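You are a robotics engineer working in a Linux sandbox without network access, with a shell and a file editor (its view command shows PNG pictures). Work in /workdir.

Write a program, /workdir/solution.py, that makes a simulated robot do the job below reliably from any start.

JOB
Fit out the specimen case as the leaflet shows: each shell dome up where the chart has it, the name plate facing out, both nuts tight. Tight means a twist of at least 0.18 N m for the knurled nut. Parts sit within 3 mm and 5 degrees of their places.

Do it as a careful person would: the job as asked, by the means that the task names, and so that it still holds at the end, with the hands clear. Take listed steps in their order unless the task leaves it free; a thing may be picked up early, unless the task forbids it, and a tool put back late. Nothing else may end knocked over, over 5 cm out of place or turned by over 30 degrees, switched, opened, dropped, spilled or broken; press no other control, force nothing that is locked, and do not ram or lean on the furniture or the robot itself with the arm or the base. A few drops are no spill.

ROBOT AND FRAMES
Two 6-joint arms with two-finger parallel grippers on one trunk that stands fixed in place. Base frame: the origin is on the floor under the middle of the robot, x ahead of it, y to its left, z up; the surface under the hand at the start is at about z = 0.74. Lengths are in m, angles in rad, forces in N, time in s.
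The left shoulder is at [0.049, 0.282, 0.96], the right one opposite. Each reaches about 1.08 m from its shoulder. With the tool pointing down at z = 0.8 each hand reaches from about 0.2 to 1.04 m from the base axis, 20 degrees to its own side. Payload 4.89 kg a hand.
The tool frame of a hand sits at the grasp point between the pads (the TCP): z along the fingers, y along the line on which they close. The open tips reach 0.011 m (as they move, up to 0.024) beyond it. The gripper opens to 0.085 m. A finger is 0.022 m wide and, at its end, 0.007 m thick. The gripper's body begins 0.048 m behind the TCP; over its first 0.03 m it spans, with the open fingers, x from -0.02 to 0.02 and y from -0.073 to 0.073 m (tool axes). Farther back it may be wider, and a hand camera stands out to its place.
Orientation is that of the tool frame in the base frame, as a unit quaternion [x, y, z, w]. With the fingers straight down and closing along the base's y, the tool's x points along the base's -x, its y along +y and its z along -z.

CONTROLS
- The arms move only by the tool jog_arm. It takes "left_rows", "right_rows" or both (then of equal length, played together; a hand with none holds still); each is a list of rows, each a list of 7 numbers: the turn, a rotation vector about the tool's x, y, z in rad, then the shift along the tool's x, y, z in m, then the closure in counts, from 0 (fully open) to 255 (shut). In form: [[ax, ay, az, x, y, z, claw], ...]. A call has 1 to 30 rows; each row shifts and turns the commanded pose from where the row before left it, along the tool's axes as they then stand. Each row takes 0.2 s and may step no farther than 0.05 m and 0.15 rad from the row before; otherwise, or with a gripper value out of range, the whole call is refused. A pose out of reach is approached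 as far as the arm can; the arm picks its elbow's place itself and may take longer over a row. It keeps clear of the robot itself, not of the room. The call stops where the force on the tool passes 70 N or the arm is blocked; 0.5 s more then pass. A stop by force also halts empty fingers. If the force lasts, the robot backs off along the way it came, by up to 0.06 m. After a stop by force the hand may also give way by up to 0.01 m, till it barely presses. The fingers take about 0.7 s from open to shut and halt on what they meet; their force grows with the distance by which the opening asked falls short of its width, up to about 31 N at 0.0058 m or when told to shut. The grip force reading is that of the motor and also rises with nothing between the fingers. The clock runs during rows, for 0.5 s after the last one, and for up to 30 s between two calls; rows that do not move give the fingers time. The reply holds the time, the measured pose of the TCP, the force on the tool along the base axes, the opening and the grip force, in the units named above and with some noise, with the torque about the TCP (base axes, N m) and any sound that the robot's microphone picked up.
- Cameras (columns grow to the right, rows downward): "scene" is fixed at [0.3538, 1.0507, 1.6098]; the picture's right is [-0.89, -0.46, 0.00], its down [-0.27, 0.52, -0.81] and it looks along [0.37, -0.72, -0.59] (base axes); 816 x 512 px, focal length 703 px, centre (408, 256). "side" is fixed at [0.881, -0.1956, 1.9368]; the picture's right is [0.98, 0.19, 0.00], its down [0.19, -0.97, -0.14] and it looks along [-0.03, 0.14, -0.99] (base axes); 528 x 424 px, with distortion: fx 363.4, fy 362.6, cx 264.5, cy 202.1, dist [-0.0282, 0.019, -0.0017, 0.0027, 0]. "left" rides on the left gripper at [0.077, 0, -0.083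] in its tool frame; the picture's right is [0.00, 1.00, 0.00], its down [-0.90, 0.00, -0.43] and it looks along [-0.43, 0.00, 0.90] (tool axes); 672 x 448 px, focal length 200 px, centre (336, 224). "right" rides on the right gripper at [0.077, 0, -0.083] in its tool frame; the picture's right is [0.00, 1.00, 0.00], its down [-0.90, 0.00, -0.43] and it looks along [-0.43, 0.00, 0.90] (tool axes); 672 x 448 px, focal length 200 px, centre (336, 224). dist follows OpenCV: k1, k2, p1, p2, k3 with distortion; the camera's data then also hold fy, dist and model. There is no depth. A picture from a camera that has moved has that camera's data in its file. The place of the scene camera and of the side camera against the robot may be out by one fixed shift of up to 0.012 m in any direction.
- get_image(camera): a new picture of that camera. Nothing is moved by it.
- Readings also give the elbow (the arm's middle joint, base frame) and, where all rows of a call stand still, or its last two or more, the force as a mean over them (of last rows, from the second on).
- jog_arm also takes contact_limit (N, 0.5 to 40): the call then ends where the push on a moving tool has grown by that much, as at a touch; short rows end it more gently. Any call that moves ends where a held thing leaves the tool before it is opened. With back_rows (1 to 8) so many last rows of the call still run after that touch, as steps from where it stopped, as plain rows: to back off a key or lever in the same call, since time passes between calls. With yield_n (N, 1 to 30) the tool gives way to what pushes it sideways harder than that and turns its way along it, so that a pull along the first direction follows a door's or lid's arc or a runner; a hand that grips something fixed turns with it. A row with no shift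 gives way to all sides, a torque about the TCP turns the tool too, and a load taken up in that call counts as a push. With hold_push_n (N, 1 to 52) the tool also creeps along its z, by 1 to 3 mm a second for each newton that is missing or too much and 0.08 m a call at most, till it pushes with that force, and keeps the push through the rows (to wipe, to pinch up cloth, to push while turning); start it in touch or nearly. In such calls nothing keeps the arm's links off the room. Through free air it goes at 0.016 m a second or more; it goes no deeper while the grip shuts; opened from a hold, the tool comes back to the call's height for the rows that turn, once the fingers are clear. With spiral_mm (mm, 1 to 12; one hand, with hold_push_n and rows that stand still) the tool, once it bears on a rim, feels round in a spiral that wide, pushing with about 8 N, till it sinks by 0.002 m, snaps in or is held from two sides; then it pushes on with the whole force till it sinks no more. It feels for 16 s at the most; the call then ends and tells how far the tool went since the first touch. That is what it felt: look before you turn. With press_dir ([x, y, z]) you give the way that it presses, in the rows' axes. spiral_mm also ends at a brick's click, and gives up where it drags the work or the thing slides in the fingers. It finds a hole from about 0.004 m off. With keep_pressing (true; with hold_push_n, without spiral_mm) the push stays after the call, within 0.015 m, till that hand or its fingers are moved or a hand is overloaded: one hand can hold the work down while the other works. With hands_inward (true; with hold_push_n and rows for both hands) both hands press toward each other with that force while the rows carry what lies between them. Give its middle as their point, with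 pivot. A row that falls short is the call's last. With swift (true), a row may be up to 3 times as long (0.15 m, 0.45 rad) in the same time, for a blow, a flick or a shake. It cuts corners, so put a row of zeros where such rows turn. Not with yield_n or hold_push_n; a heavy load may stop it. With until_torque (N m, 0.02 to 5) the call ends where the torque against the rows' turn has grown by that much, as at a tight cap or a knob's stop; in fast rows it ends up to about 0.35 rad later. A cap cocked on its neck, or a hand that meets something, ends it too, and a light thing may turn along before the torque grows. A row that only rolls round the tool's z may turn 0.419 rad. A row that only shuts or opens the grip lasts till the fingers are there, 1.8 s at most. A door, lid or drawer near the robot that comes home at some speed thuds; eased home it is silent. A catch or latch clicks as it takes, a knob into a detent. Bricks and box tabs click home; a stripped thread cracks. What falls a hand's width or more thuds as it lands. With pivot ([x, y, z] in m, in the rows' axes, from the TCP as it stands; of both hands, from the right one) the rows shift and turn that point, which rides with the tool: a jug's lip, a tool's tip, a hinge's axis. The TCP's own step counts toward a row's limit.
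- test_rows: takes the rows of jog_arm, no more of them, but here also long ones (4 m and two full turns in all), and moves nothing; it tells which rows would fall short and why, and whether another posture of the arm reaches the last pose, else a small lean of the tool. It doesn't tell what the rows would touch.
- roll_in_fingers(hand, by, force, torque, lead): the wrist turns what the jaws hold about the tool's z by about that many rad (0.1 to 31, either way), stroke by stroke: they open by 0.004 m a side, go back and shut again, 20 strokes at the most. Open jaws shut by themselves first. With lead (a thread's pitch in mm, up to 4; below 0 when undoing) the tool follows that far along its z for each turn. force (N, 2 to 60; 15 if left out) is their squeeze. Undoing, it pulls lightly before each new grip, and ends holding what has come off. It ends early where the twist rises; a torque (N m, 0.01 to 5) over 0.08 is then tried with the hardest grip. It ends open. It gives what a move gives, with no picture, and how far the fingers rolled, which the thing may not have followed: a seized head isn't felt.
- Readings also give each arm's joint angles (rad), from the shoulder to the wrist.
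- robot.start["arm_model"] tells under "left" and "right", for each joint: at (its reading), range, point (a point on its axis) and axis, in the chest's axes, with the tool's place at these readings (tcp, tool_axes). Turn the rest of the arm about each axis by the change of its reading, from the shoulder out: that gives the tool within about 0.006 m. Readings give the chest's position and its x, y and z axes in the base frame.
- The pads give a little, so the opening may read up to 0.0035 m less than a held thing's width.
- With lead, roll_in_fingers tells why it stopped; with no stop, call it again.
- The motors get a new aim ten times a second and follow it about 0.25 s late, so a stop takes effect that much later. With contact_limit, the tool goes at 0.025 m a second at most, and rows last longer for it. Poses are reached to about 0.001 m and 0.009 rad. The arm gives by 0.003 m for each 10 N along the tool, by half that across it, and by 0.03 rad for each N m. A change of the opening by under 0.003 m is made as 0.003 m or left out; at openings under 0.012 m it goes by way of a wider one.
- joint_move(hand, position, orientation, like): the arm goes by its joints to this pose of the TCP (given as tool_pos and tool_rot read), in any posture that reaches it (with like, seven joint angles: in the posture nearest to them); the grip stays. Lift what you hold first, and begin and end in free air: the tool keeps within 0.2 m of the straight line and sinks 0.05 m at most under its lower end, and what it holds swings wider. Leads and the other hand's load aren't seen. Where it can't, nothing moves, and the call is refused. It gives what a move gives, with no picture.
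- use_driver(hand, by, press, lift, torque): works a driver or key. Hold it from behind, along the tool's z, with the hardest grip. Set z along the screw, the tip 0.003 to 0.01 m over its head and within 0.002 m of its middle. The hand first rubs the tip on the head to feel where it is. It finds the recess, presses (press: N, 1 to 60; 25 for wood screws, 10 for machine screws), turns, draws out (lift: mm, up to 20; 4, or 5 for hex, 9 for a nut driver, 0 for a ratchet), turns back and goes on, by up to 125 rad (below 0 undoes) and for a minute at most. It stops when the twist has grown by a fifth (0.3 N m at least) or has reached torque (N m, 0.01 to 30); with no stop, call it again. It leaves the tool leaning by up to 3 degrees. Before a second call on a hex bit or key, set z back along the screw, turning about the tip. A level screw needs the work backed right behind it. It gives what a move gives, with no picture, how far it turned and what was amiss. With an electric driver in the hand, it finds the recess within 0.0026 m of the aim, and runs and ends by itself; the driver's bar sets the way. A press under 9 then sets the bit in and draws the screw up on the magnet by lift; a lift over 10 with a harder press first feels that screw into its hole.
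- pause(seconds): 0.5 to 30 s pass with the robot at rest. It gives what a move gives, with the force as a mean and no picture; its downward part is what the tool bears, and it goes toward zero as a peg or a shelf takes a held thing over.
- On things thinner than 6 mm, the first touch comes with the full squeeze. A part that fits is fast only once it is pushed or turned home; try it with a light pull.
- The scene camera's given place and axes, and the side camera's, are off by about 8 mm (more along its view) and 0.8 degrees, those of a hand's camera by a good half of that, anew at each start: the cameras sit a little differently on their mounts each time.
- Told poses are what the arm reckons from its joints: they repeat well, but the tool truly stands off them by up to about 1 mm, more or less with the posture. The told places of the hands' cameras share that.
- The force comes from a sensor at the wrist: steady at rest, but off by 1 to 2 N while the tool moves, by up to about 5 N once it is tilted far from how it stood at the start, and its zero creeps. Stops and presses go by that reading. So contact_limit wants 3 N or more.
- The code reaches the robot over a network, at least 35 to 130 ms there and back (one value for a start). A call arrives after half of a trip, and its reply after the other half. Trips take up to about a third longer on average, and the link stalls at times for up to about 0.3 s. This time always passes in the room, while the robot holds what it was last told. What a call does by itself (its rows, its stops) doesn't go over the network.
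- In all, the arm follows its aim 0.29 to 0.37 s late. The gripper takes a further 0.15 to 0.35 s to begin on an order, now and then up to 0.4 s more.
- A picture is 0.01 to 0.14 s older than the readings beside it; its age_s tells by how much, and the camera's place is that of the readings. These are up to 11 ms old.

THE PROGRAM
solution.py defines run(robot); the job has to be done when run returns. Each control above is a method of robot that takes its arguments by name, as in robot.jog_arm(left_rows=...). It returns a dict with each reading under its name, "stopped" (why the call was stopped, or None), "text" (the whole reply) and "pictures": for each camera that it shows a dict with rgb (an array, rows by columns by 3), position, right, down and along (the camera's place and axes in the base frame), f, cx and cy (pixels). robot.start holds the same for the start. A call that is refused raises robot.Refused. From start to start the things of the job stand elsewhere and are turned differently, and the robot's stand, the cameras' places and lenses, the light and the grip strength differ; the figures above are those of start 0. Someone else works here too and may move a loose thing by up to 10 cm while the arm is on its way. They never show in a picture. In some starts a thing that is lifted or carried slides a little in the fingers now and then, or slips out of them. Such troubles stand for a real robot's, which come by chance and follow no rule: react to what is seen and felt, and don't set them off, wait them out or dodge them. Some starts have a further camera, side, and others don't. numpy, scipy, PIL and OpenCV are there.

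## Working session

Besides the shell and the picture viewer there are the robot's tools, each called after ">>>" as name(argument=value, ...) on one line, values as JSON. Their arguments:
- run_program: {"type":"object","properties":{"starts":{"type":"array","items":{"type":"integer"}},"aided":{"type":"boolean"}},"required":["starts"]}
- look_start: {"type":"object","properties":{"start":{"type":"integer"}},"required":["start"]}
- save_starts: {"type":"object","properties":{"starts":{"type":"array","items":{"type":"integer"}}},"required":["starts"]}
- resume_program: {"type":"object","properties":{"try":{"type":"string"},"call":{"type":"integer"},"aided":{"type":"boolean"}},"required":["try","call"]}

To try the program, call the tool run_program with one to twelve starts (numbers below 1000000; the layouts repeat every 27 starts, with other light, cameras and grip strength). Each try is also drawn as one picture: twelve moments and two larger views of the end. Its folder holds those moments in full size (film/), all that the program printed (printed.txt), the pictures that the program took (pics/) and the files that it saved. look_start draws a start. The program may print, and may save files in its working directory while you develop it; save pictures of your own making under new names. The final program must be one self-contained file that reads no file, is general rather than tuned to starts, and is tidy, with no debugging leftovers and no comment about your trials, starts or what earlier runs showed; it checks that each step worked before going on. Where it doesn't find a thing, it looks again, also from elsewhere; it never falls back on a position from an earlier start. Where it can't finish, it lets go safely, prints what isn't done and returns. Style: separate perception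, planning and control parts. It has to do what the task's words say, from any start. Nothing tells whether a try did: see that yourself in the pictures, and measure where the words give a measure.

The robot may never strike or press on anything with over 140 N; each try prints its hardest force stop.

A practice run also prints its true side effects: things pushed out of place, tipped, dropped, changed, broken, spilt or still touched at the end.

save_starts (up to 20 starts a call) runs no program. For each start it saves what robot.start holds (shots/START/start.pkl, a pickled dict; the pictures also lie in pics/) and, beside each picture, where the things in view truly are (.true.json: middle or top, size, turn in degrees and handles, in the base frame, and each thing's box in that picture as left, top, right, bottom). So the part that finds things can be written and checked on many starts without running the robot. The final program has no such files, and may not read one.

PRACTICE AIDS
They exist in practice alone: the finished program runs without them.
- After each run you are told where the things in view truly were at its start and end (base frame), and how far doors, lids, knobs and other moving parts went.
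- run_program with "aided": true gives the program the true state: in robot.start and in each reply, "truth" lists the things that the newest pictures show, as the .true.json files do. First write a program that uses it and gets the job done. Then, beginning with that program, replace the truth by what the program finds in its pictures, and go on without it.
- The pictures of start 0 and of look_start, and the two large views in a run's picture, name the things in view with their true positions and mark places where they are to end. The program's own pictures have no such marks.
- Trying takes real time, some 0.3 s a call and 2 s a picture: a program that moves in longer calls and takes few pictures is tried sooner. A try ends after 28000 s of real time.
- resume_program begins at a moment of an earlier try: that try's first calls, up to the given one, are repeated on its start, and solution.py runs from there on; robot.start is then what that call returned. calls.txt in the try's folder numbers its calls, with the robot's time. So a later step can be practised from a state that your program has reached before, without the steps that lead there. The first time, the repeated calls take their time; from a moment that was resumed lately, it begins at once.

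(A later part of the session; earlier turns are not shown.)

View /workdir/v/a.png

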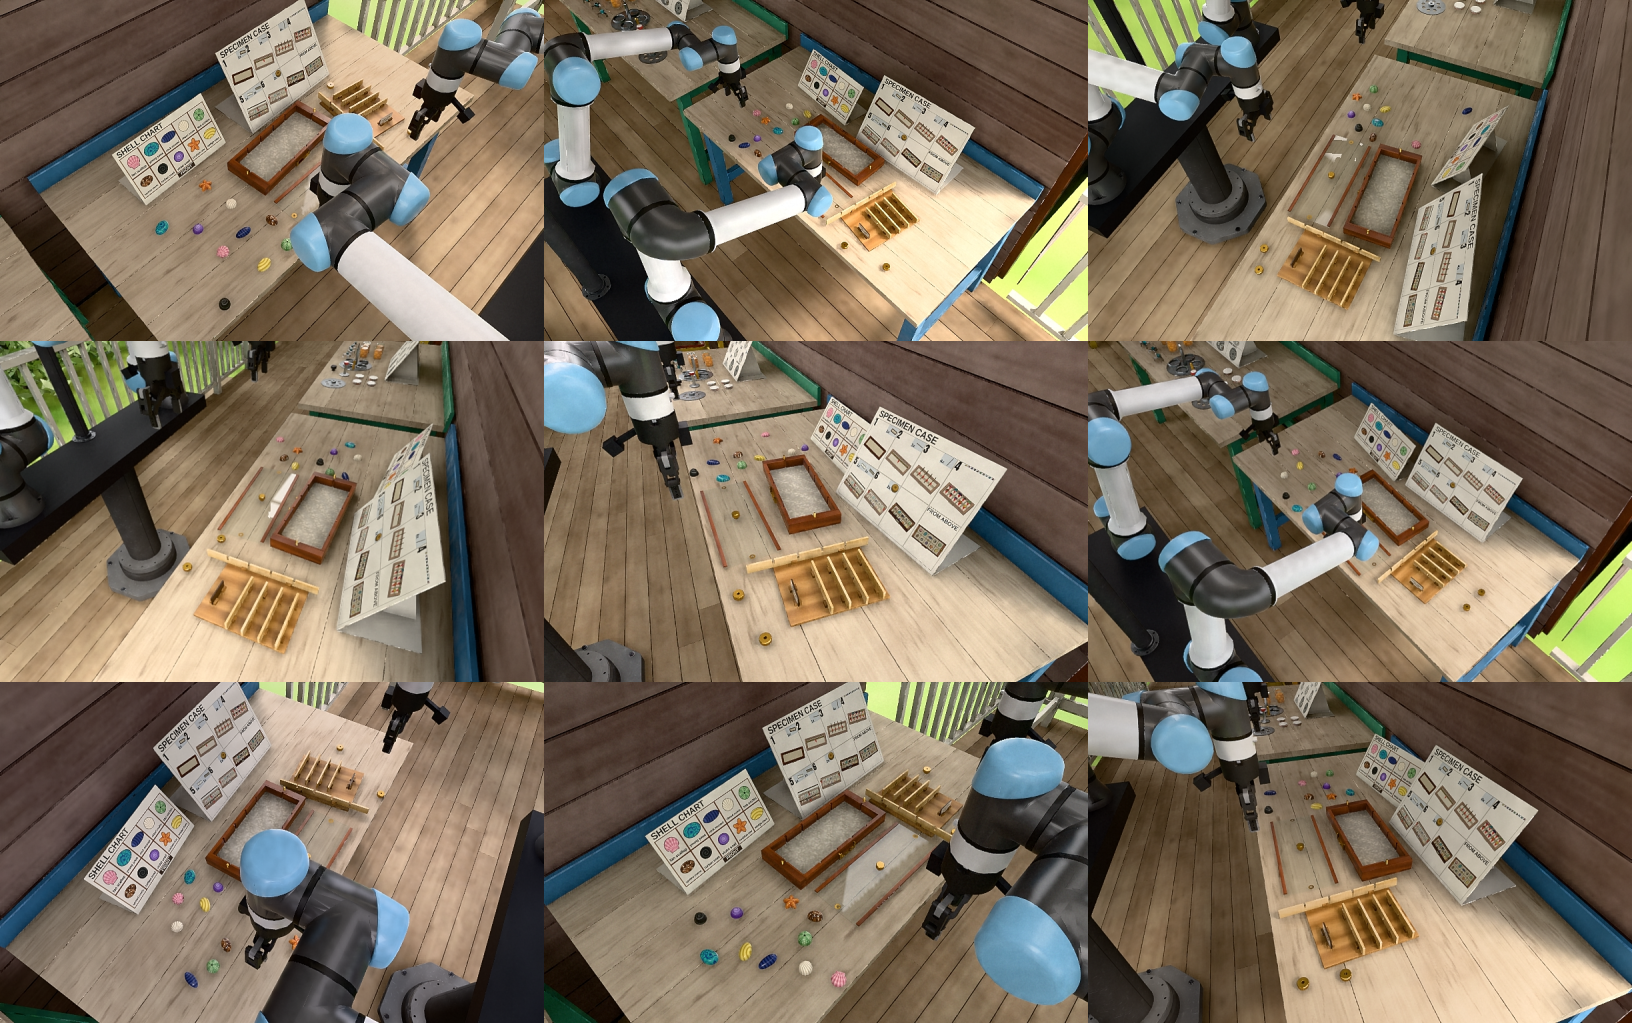

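>>> run_program(starts=[1,2,3,4,5,6,7,8,9])

```text
start 1: the program ran to its end; ended at 27 s after 23 calls; force stops 0; side effects: none; picture: runs/010_start1/film.png
truly, at the start (base frame, m): specimen case middle [0.901, -0.15, 0.767], turned -90.0 degrees; long divider middle [0.84, -0.397, 0.761], turned 6.0 degrees; short divider middle [0.97, -0.488, 0.761], turned -84.0 degrees; short divider middle [0.928, -0.493, 0.761], turned -84.0 degrees; short divider middle [0.887, -0.497, 0.761], turned -84.0 degrees; short divider middle [0.845, -0.502, 0.761], turned -84.0 degrees; name plate middle [0.781, -0.509, 0.762], turned -84.0 degrees; fan scallop middle [0.996, 0.308, 0.746], turned -157.0 degrees; young paua middle [0.992, 0.1, 0.747], turned -123.0 degrees; rock mussel middle [0.871, 0.379, 0.747], turned 152.0 degrees; ribbed cockle middle [0.846, 0.278, 0.748], turned -149.0 degrees; sea urchin middle [0.928, 0.115, 0.75], turned 93.0 degrees; spotted cowrie middle [0.744, 0.13, 0.75], turned 136.0 degrees; turban snail middle [0.738, 0.292, 0.752], turned 6.0 degrees; violet snail middle [1.038, -0.055, 0.75], turned 86.0 degrees; cushion star middle [0.835, 0.152, 0.746], turned -178.0 degrees
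truly, at the end (base frame, m): specimen case middle [0.901, -0.15, 0.767], turned -90.0 degrees; long divider middle [0.84, -0.397, 0.761], turned 6.0 degrees; short divider middle [0.97, -0.488, 0.761], turned -84.0 degrees; short divider middle [0.928, -0.493, 0.761], turned -84.0 degrees; short divider middle [0.887, -0.497, 0.761], turned -84.0 degrees; short divider middle [0.845, -0.502, 0.761], turned -84.0 degrees; name plate middle [0.781, -0.509, 0.762], turned -84.0 degrees; fan scallop middle [0.996, 0.308, 0.746], turned -157.0 degrees; young paua middle [0.992, 0.1, 0.747], turned -123.0 degrees; rock mussel middle [0.871, 0.379, 0.747], turned 152.0 degrees; ribbed cockle middle [0.846, 0.278, 0.748], turned -149.0 degrees; sea urchin middle [0.928, 0.115, 0.75], turned 93.0 degrees; spotted cowrie middle [0.744, 0.13, 0.75], turned 136.0 degrees; turban snail middle [0.738, 0.292, 0.752], turned 6.0 degrees; violet snail middle [1.038, -0.055, 0.75], turned 86.0 degrees; cushion star middle [0.835, 0.152, 0.746], turned -178.0 degrees
dict_keys(['stopped', 'text', 'taken', 'pictures'])

start 2: the program ran to its end; ended at 29 s after 23 calls; force stops 0; side effects: none; picture: runs/010_start2/film.png
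truly, at the start (base frame, m): specimen case middle [0.9, 0.038, 0.767], turned -89.0 degrees; long divider middle [0.829, -0.192, 0.761], turned -1.0 degrees; short divider middle [0.948, -0.299, 0.761], turned -91.0 degrees; short divider middle [0.906, -0.298, 0.761], turned -91.0 degrees; short divider middle [0.864, -0.298, 0.761], turned -91.0 degrees; short divider middle [0.822, -0.297, 0.761], turned -91.0 degrees; name plate middle [0.758, -0.296, 0.762], turned -91.0 degrees; fan scallop middle [0.832, 0.301, 0.746], turned -50.0 degrees; young paua middle [0.973, 0.528, 0.747], turned 84.0 degrees; rock mussel middle [0.735, 0.327, 0.747], turned 79.0 degrees; ribbed cockle middle [0.706, 0.589, 0.748], turned -23.0 degrees; sea urchin middle [0.883, 0.39, 0.75], turned -26.0 degrees; spotted cowrie middle [0.821, 0.537, 0.75], turned -81.0 degrees; turban snail middle [0.956, 0.322, 0.752], turned 134.0 degrees; violet snail middle [0.886, 0.477, 0.75], turned 77.0 degrees; cushion star middle [0.657, 0.284, 0.746], turned -45.0 degrees
truly, at the end (base frame, m): specimen case middle [0.9, 0.038, 0.767], turned -89.0 degrees; long divider middle [0.829, -0.192, 0.761], turned -1.0 degrees; short divider middle [0.948, -0.299, 0.761], turned -91.0 degrees; short divider middle [0.906, -0.298, 0.761], turned -91.0 degrees; short divider middle [0.864, -0.298, 0.761], turned -91.0 degrees; short divider middle [0.822, -0.297, 0.761], turned -91.0 degrees; name plate middle [0.758, -0.296, 0.762], turned -91.0 degrees; fan scallop middle [0.832, 0.301, 0.746], turned -50.0 degrees; young paua middle [0.973, 0.528, 0.747], turned 84.0 degrees; rock mussel middle [0.735, 0.327, 0.747], turned 79.0 degrees; ribbed cockle middle [0.706, 0.589, 0.748],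 turned -23.0 degrees; sea urchin middle [0.883, 0.39, 0.75], turned -26.0 degrees; spotted cowrie middle [0.821, 0.537, 0.75], turned -81.0 degrees; turban snail middle [0.956, 0.322, 0.752], turned 134.0 degrees; violet snail middle [0.886, 0.477, 0.75], turned 77.0 degrees; cushion star middle [0.657, 0.284, 0.746], turned -45.0 degrees
dict_keys(['stopped', 'text', 'taken', 'pictures'])

start 3: the program ran to its end; ended at 29 s after 23 calls; force stops 0; side effects: none; picture: runs/010_start3/film.png
truly, at the start (base frame, m): specimen case middle [0.913, 0.0, 0.767], turned -91.0 degrees; long divider middle [0.838, -0.249, 0.761], turned 3.0 degrees; short divider middle [0.963, -0.348, 0.761], turned -87.0 degrees; short divider middle [0.921, -0.35, 0.761], turned -87.0 degrees; short divider middle [0.879, -0.352, 0.761], turned -87.0 degrees; short divider middle [0.837, -0.355, 0.761], turned -87.0 degrees; name plate middle [0.773, -0.358, 0.762], turned -87.0 degrees; fan scallop middle [0.97, 0.245, 0.746], turned -179.0 degrees; young paua middle [0.906, 0.374, 0.747], turned 143.0 degrees; rock mussel middle [0.773, 0.24, 0.747], turned -173.0 degrees; ribbed cockle middle [0.63, 0.293, 0.748], turned -43.0 degrees; sea urchin middle [0.79, 0.423, 0.75], turned 64.0 degrees; spotted cowrie middle [0.894, 0.25, 0.75], turned -155.0 degrees; turban snail middle [0.933, 0.453, 0.752], turned 3.0 degrees; violet snail middle [0.692, 0.326, 0.75], turned 60.0 degrees; cushion star middle [0.822, 0.321, 0.746], turned 49.0 degrees
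truly, at the end (base frame, m): specimen case middle [0.913, 0.0, 0.767], turned -91.0 degrees; long divider middle [0.838, -0.249, 0.761], turned 3.0 degrees; short divider middle [0.963, -0.348, 0.761], turned -87.0 degrees; short divider middle [0.921, -0.35, 0.761], turned -87.0 degrees; short divider middle [0.879, -0.352, 0.761], turned -87.0 degrees; short divider middle [0.837, -0.355, 0.761], turned -87.0 degrees; name plate middle [0.773, -0.358, 0.762], turned -87.0 degrees; fan scallop middle [0.97, 0.245, 0.746], turned -179.0 degrees; young paua middle [0.906, 0.374, 0.747], turned 143.0 degrees; rock mussel middle [0.773, 0.24, 0.747], turned -173.0 degrees; ribbed cockle middle [0.63, 0.293, 0.748], turned -43.0 degrees; sea urchin middle [0.79, 0.423, 0.75], turned 64.0 degrees; spotted cowrie middle [0.894, 0.25, 0.75], turned -155.0 degrees; turban snail middle [0.933, 0.453, 0.752], turned 3.0 degrees; violet snail middle [0.692, 0.326, 0.75], turned 60.0 degrees; cushion star middle [0.822, 0.321, 0.746], turned 49.0 degrees
dict_keys(['stopped', 'text', 'taken', 'pictures'])

start 4: the program ran to its end; ended at 31 s after 23 calls; force stops 0; side effects: none; picture: runs/010_start4/film.png
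truly, at the start (base frame, m): specimen case middle [0.896, -0.08, 0.767], turned -90.0 degrees; long divider middle [0.835, -0.322, 0.761], turned 6.0 degrees; short divider middle [0.966, -0.413, 0.761], turned -84.0 degrees; short divider middle [0.924, -0.418, 0.761], turned -84.0 degrees; short divider middle [0.882, -0.422, 0.761], turned -84.0 degrees; short divider middle [0.841, -0.427, 0.761], turned -84.0 degrees; name plate middle [0.777, -0.434, 0.762], turned -84.0 degrees; fan scallop middle [0.755, 0.323, 0.746], turned 87.0 degrees; young paua middle [0.973, 0.175, 0.747], turned 2.0 degrees; rock mussel middle [0.926, 0.453, 0.747], turned 52.0 degrees; ribbed cockle middle [0.817, 0.244, 0.748], turned -69.0 degrees; sea urchin middle [0.659, 0.268, 0.75], turned 76.0 degrees; spotted cowrie middle [0.715, 0.191, 0.75], turned -13.0 degrees; turban snail middle [0.904, 0.209, 0.752], turned 18.0 degrees; violet snail middle [0.855, 0.3, 0.75], turned 179.0 degrees; cushion star middle [0.972, 0.306, 0.746], turned -101.0 degrees
truly, at the end (base frame, m): specimen case middle [0.896, -0.08, 0.767], turned -90.0 degrees; long divider middle [0.835, -0.322, 0.761], turned 6.0 degrees; short divider middle [0.966, -0.413, 0.761], turned -84.0 degrees; short divider middle [0.924, -0.418, 0.761], turned -84.0 degrees; short divider middle [0.882, -0.422, 0.761], turned -84.0 degrees; short divider middle [0.841, -0.427, 0.761], turned -84.0 degrees; name plate middle [0.777, -0.434, 0.762], turned -84.0 degrees; fan scallop middle [0.755, 0.323, 0.746], turned 87.0 degrees; young paua middle [0.973, 0.175, 0.747], turned 2.0 degrees; rock mussel middle [0.926, 0.453, 0.747], turned 52.0 degrees; ribbed cockle middle [0.817, 0.244, 0.748], turned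 -69.0 degrees; sea urchin middle [0.659, 0.268, 0.75], turned 76.0 degrees; spotted cowrie middle [0.715, 0.191, 0.75], turned -13.0 degrees; turban snail middle [0.904, 0.209, 0.752], turned 18.0 degrees; violet snail middle [0.855, 0.3, 0.75], turned 179.0 degrees; cushion star middle [0.972, 0.306, 0.746], turned -101.0 degrees
dict_keys(['stopped', 'text', 'taken', 'pictures'])

start 5: the program ran to its end; ended at 28 s after 23 calls; force stops 0; side effects: none; picture: runs/010_start5/film.png
truly, at the start (base frame, m): specimen case middle [0.926, -0.141, 0.767], turned 95.0 degrees; long divider middle [0.825, -0.424, 0.761], turned -17.0 degrees; short divider middle [0.909, -0.56, 0.761], turned -107.0 degrees; short divider middle [0.868, -0.547, 0.761], turned -107.0 degrees; short divider middle [0.828, -0.535, 0.761], turned -107.0 degrees; short divider middle [0.788, -0.522, 0.761], turned -107.0 degrees; name plate middle [0.727, -0.503, 0.762], turned -107.0 degrees; fan scallop middle [0.796, 0.269, 0.746], turned 9.0 degrees; young paua middle [0.874, 0.189, 0.747], turned -36.0 degrees; rock mussel middle [0.975, 0.206, 0.747], turned 173.0 degrees; ribbed cockle middle [0.647, 0.166, 0.748], turned -47.0 degrees; sea urchin middle [0.865, 0.092, 0.75], turned 119.0 degrees; spotted cowrie middle [0.721, 0.187, 0.75], turned -162.0 degrees; turban snail middle [0.799, 0.153, 0.752], turned -163.0 degrees; violet snail middle [0.789, 0.342, 0.75], turned 34.0 degrees; cushion star middle [0.712, 0.25, 0.746], turned 123.0 degrees
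truly, at the end (base frame, m): specimen case middle [0.926, -0.141, 0.767], turned 95.0 degrees; long divider middle [0.825, -0.424, 0.761], turned -17.0 degrees; short divider middle [0.909, -0.56, 0.761], turned -107.0 degrees; short divider middle [0.868, -0.547, 0.761], turned -107.0 degrees; short divider middle [0.828, -0.535, 0.761], turned -107.0 degrees; short divider middle [0.788, -0.522, 0.761], turned -107.0 degrees; name plate middle [0.727, -0.503, 0.762], turned -107.0 degrees; fan scallop middle [0.796, 0.269, 0.746], turned 9.0 degrees; young paua middle [0.874, 0.189, 0.747], turned -36.0 degrees; rock mussel middle [0.975, 0.206, 0.747], turned 173.0 degrees; ribbed cockle middle [0.647, 0.166, 0.748], turned -47.0 degrees; sea urchin middle [0.865, 0.092, 0.75], turned 119.0 degrees; spotted cowrie middle [0.721, 0.187, 0.75], turned -162.0 degrees; turban snail middle [0.799, 0.153, 0.752], turned -163.0 degrees; violet snail middle [0.789, 0.342, 0.75], turned 34.0 degrees; cushion star middle [0.712, 0.25, 0.746], turned 123.0 degrees
dict_keys(['stopped', 'text', 'taken', 'pictures'])

start 6: the program ran to its end; ended at 27 s after 23 calls; force stops 0; side effects: none; picture: runs/010_start6/film.png
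truly, at the start (base frame, m): specimen case middle [0.927, -0.124, 0.767], turned 86.0 degrees; long divider middle [0.846, -0.356, 0.761], turned -1.0 degrees; short divider middle [0.965, -0.463, 0.761], turned -91.0 degrees; short divider middle [0.923, -0.462, 0.761], turned -91.0 degrees; short divider middle [0.881, -0.462, 0.761], turned -91.0 degrees; short divider middle [0.839, -0.461, 0.761], turned -91.0 degrees; name plate middle [0.775, -0.46, 0.762], turned -91.0 degrees; fan scallop middle [0.861, 0.304, 0.746], turned 88.0 degrees; young paua middle [0.663, 0.17, 0.747], turned 79.0 degrees; rock mussel middle [0.773, 0.217, 0.747], turned -156.0 degrees; ribbed cockle middle [0.827, 0.457, 0.748], turned -83.0 degrees; sea urchin middle [0.968, 0.249, 0.75], turned 62.0 degrees; spotted cowrie middle [0.758, 0.123, 0.75], turned 157.0 degrees; turban snail middle [0.915, 0.339, 0.752], turned -175.0 degrees; violet snail middle [0.792, 0.317, 0.75], turned 28.0 degrees; cushion star middle [0.862, 0.183, 0.746], turned -87.0 degrees
truly, at the end (base frame, m): specimen case middle [0.927, -0.124, 0.767], turned 86.0 degrees; long divider middle [0.846, -0.356, 0.761], turned -1.0 degrees; short divider middle [0.965, -0.463, 0.761], turned -91.0 degrees; short divider middle [0.923, -0.462, 0.761], turned -91.0 degrees; short divider middle [0.881, -0.462, 0.761], turned -91.0 degrees; short divider middle [0.839, -0.461, 0.761], turned -91.0 degrees; name plate middle [0.775, -0.46, 0.762], turned -91.0 degrees; fan scallop middle [0.861, 0.304, 0.746], turned 88.0 degrees; young paua middle [0.663, 0.17, 0.747], turned 79.0 degrees; rock mussel middle [0.773, 0.217, 0.747], turned -156.0 degrees; ribbed cockle middle [0.827, 0.457, 0.748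], turned -83.0 degrees; sea urchin middle [0.968, 0.249, 0.75], turned 62.0 degrees; spotted cowrie middle [0.758, 0.123, 0.75], turned 157.0 degrees; turban snail middle [0.915, 0.339, 0.752], turned -175.0 degrees; violet snail middle [0.792, 0.317, 0.75], turned 28.0 degrees; cushion star middle [0.862, 0.183, 0.746], turned -87.0 degrees
dict_keys(['stopped', 'text', 'taken', 'pictures'])

start 7: the program ran to its end; ended at 27 s after 23 calls; force stops 0; side effects: none; picture: runs/010_start7/film.png
truly, at the start (base frame, m): specimen case middle [0.911, -0.024, 0.767], turned -91.0 degrees; long divider middle [0.852, -0.278, 0.761], turned -1.0 degrees; short divider middle [0.969, -0.386, 0.761], turned -91.0 degrees; short divider middle [0.927, -0.385, 0.761], turned -91.0 degrees; short divider middle [0.885, -0.384, 0.761], turned -91.0 degrees; short divider middle [0.843, -0.383, 0.761], turned -91.0 degrees; name plate middle [0.779, -0.381, 0.762], turned -91.0 degrees; fan scallop middle [1.013, 0.204, 0.746], turned -109.0 degrees; young paua middle [0.758, 0.402, 0.747], turned -155.0 degrees; rock mussel middle [0.841, 0.239, 0.747], turned -100.0 degrees; ribbed cockle middle [0.972, 0.474, 0.748], turned -53.0 degrees; sea urchin middle [0.762, 0.32, 0.75], turned 149.0 degrees; spotted cowrie middle [0.908, 0.302, 0.75], turned 37.0 degrees; turban snail middle [0.859, 0.4, 0.752], turned -17.0 degrees; violet snail middle [1.001, 0.313, 0.75], turned -67.0 degrees; cushion star middle [0.654, 0.373, 0.746], turned 86.0 degrees
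truly, at the end (base frame, m): specimen case middle [0.911, -0.024, 0.767], turned -91.0 degrees; long divider middle [0.852, -0.278, 0.761], turned -1.0 degrees; short divider middle [0.969, -0.386, 0.761], turned -91.0 degrees; short divider middle [0.927, -0.385, 0.761], turned -91.0 degrees; short divider middle [0.885, -0.384, 0.761], turned -91.0 degrees; short divider middle [0.843, -0.383, 0.761], turned -91.0 degrees; name plate middle [0.779, -0.381, 0.762], turned -91.0 degrees; fan scallop middle [1.013, 0.204, 0.746], turned -109.0 degrees; young paua middle [0.758, 0.402, 0.747], turned -155.0 degrees; rock mussel middle [0.841, 0.239, 0.747], turned -100.0 degrees; ribbed cockle middle [0.972, 0.474, 0.748], turned -53.0 degrees; sea urchin middle [0.762, 0.32, 0.75], turned 149.0 degrees; spotted cowrie middle [0.908, 0.302, 0.75], turned 37.0 degrees; turban snail middle [0.859, 0.4, 0.752], turned -17.0 degrees; violet snail middle [1.001, 0.313, 0.75], turned -67.0 degrees; cushion star middle [0.654, 0.373, 0.746], turned 86.0 degrees
dict_keys(['stopped', 'text', 'taken', 'pictures'])

start 8: the program ran to its end; ended at 32 s after 23 calls; force stops 0; side effects: none; picture: runs/010_start8/film.png
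truly, at the start (base frame, m): specimen case middle [0.914, -0.111, 0.767], turned -89.0 degrees; long divider middle [0.83, -0.34, 0.761], turned -8.0 degrees; short divider middle [0.934, -0.461, 0.761], turned -98.0 degrees; short divider middle [0.893, -0.455, 0.761], turned -98.0 degrees; short divider middle [0.851, -0.449, 0.761], turned -98.0 degrees; short divider middle [0.81, -0.444, 0.761], turned -98.0 degrees; name plate middle [0.746, -0.435, 0.762], turned -98.0 degrees; fan scallop middle [0.689, 0.349, 0.746], turned 165.0 degrees; young paua middle [0.761, 0.165, 0.747], turned 137.0 degrees; rock mussel middle [0.669, 0.136, 0.747], turned 47.0 degrees; ribbed cockle middle [0.835, 0.259, 0.748], turned 174.0 degrees; sea urchin middle [0.884, 0.185, 0.75], turned -171.0 degrees; spotted cowrie middle [0.788, 0.398, 0.75], turned -16.0 degrees; turban snail middle [0.75, 0.248, 0.752], turned 55.0 degrees; violet snail middle [0.663, 0.268, 0.75], turned 117.0 degrees; cushion star middle [0.942, 0.121, 0.746], turned -106.0 degrees
truly, at the end (base frame, m): specimen case middle [0.914, -0.111, 0.767], turned -89.0 degrees; long divider middle [0.83, -0.34, 0.761], turned -8.0 degrees; short divider middle [0.934, -0.461, 0.761], turned -98.0 degrees; short divider middle [0.893, -0.455, 0.761], turned -98.0 degrees; short divider middle [0.851, -0.449, 0.761], turned -98.0 degrees; short divider middle [0.81, -0.444, 0.761], turned -98.0 degrees; name plate middle [0.746, -0.435, 0.762], turned -98.0 degrees; fan scallop middle [0.689, 0.349, 0.746], turned 165.0 degrees; young paua middle [0.761, 0.165, 0.747], turned 137.0 degrees; rock mussel middle [0.669, 0.136, 0.747], turned 47.0 degrees; ribbed cockle middle [0.835, 0.259, 0.748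], turned 174.0 degrees; sea urchin middle [0.884, 0.185, 0.75], turned -171.0 degrees; spotted cowrie middle [0.788, 0.398, 0.75], turned -16.0 degrees; turban snail middle [0.75, 0.248, 0.752], turned 55.0 degrees; violet snail middle [0.663, 0.268, 0.75], turned 117.0 degrees; cushion star middle [0.942, 0.121, 0.746], turned -106.0 degrees
dict_keys(['stopped', 'text', 'taken', 'pictures'])

start 9: the program ran to its end; ended at 29 s after 23 calls; force stops 0; side effects: none; picture: runs/010_start9/film.png
truly, at the start (base frame, m): specimen case middle [0.916, -0.066, 0.767], turned -92.0 degrees; long divider middle [0.853, -0.335, 0.761], turned -15.0 degrees; short divider middle [0.941, -0.468, 0.761], turned -105.0 degrees; short divider middle [0.9, -0.457, 0.761], turned -105.0 degrees; short divider middle [0.86, -0.446, 0.761], turned -105.0 degrees; short divider middle [0.819, -0.435, 0.761], turned -105.0 degrees; name plate middle [0.758, -0.418, 0.762], turned -105.0 degrees; fan scallop middle [0.927, 0.273, 0.746], turned -52.0 degrees; young paua middle [0.775, 0.46, 0.747], turned 179.0 degrees; rock mussel middle [0.745, 0.324, 0.747], turned -29.0 degrees; ribbed cockle middle [0.996, 0.267, 0.748], turned 79.0 degrees; sea urchin middle [0.91, 0.204, 0.75], turned -169.0 degrees; spotted cowrie middle [0.673, 0.205, 0.75], turned 154.0 degrees; turban snail middle [0.747, 0.222, 0.752], turned -16.0 degrees; violet snail middle [0.672, 0.36, 0.75], turned 67.0 degrees; cushion star middle [0.904, 0.341, 0.746], turned -99.0 degrees
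truly, at the end (base frame, m): specimen case middle [0.916, -0.066, 0.767], turned -92.0 degrees; long divider middle [0.853, -0.335, 0.761], turned -15.0 degrees; short divider middle [0.941, -0.468, 0.761], turned -105.0 degrees; short divider middle [0.9, -0.457, 0.761], turned -105.0 degrees; short divider middle [0.86, -0.446, 0.761], turned -105.0 degrees; short divider middle [0.819, -0.435, 0.761], turned -105.0 degrees; name plate middle [0.758, -0.418, 0.762], turned -105.0 degrees; fan scallop middle [0.927, 0.273, 0.746], turned -52.0 degrees; young paua middle [0.775, 0.46, 0.747], turned 179.0 degrees; rock mussel middle [0.745, 0.324, 0.747], turned -29.0 degrees; ribbed cockle middle [0.996, 0.267, 0.748], turned 79.0 degrees; sea urchin middle [0.91, 0.204, 0.75], turned -169.0 degrees; spotted cowrie middle [0.673, 0.205, 0.75], turned 154.0 degrees; turban snail middle [0.747, 0.222, 0.752], turned -16.0 degrees; violet snail middle [0.672, 0.36, 0.75], turned 67.0 degrees; cushion star middle [0.904, 0.341, 0.746], turned -99.0 degrees
dict_keys(['stopped', 'text', 'taken', 'pictures'])
```

```bash
cd /workdir; ls runs; cat runs/*start1/printed.txt
```

```text
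003_start5
004_start0
005_start0
006_start0
007_start0
008_start0
009_start0
010_start1
010_start2
010_start3
010_start4
010_start5
010_start6
010_start7
010_start8
010_start9
dict_keys(['stopped', 'text', 'taken', 'pictures'])
```

```bash
cd /workdir && ls . dev runs && cat dev/lib0.py
```

```text
.:
dev
pics
runs
shots
solution.py
start0
v

dev:
an.py
ba.py
ef.py
g.py
lib0.py
m_case.py
m_lid.py
mont.py
rect.py

runs:
003_start5
004_start0
005_start0
006_start0
007_start0
008_start0
009_start0
010_start1
010_start2
010_start3
010_start4
010_start5
010_start6
010_start7
010_start8
010_start9
import numpy as np, cv2, pickle
from scipy.spatial.transform import Rotation as Rot
DOWN=np.array([[-1.,0,0],[0,1,0],[0,0,-1]])
def Rz(a): return Rot.from_rotvec([0,0,a]).as_matrix()
def Ry(a): return Rot.from_rotvec([0,a,0]).as_matrix()
def Rx(a): return Rot.from_rotvec([a,0,0]).as_matrix()
def down(yaw=0,pitch=0): return Rz(np.radians(yaw))@Ry(-np.radians(pitch))@DOWN
class Arm:
    def __init__(s,robot,name):
        s.r=robot;s.n=name;s.claw=0;s.upd(robot.start);s.p,s.R=s.mp.copy(),s.mR.copy()
    def upd(s,o):
        s.o=o;s.mp=np.array(o[s.n+'_tool_pos']);s.mR=Rot.from_quat(o[s.n+'_tool_rot']).as_matrix()
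        s.F=np.array(o[s.n+'_ft_force']);s.gap=o[s.n+'_finger_gap']
    def rows(s,p,R,step=0.045,turn=0.14,claw=None):
        if claw is not None: s.claw=claw
        p=np.array(p,float);rv=Rot.from_matrix(s.R.T@R).as_rotvec()
        n=max(1,int(np.ceil(max(np.linalg.norm(p-s.p)/step,np.linalg.norm(rv)/turn))))
        out=[];d=(p-s.p)/n
        for i in range(n):
            out.append([*map(float,rv/n),*map(float,s.R.T@d),s.claw]);s.R=s.R@Rot.from_rotvec(rv/n).as_matrix()
        s.p=p
        return out
    def move(s,p,R=None,step=0.045,claw=None,say=True,**kw):
        R=s.R if R is None else R
        rows=s.rows(p,R,step,claw=claw)
        for i in range(0,len(rows),30):
            o=s.r.jog_arm(**{s.n+'_rows':rows[i:i+30]},**kw);s.upd(o)
        if say: print(s.n,'t',o['time'],'want',np.round(p,4),'err',np.round((s.mp-s.p)*1000,1),np.round(Rot.from_matrix(s.mR@s.R.T).as_rotvec()*1000,1),'F',s.F,'gap',s.gap,o['stopped'],list(o['pictures']))
        return o
    def look(s,tag=None):
        o=s.r.get_image(camera=s.n);p=o['pictures'][s.n]
        p['tp']=np.array(o.get(s.n+'_tool_pos',s.mp));p['tq']=np.array(o.get(s.n+'_tool_rot',Rot.from_matrix(s.mR).as_quat()));p['gap']=s.gap
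        if tag: pickle.dump(p,open(tag+'.pkl','wb'))
        return p
def cl(gap): return int(np.clip(255*(1-gap/0.085),0,255))
def stretch(name,p,R):
    sg=1 if name=='right' else -1
    z=R[:,2];W=np.array(p)-0.242*z-np.array([0.06,-0.42*sg,0.96])
    r=np.hypot(W[0],W[1]);q=np.arctan2(W[1],W[0])-sg*np.arcsin(0.134/r)
    e=np.array([np.cos(q),np.sin(q),0]);n=np.array([-e[1],e[0],0])
    a=np.cross(z,n);a/=np.linalg.norm(a)
    V=W-0.1*a
    return np.hypot(V@e,V[2])
def aim(A,tgt,dist,yaw,pitch):
    R=down(yaw,pitch);c=np.array([0.077,0,-0.083]);d=np.array([-0.2,0,0.98])
    return np.array(tgt)-R@(c+d*dist),R
```

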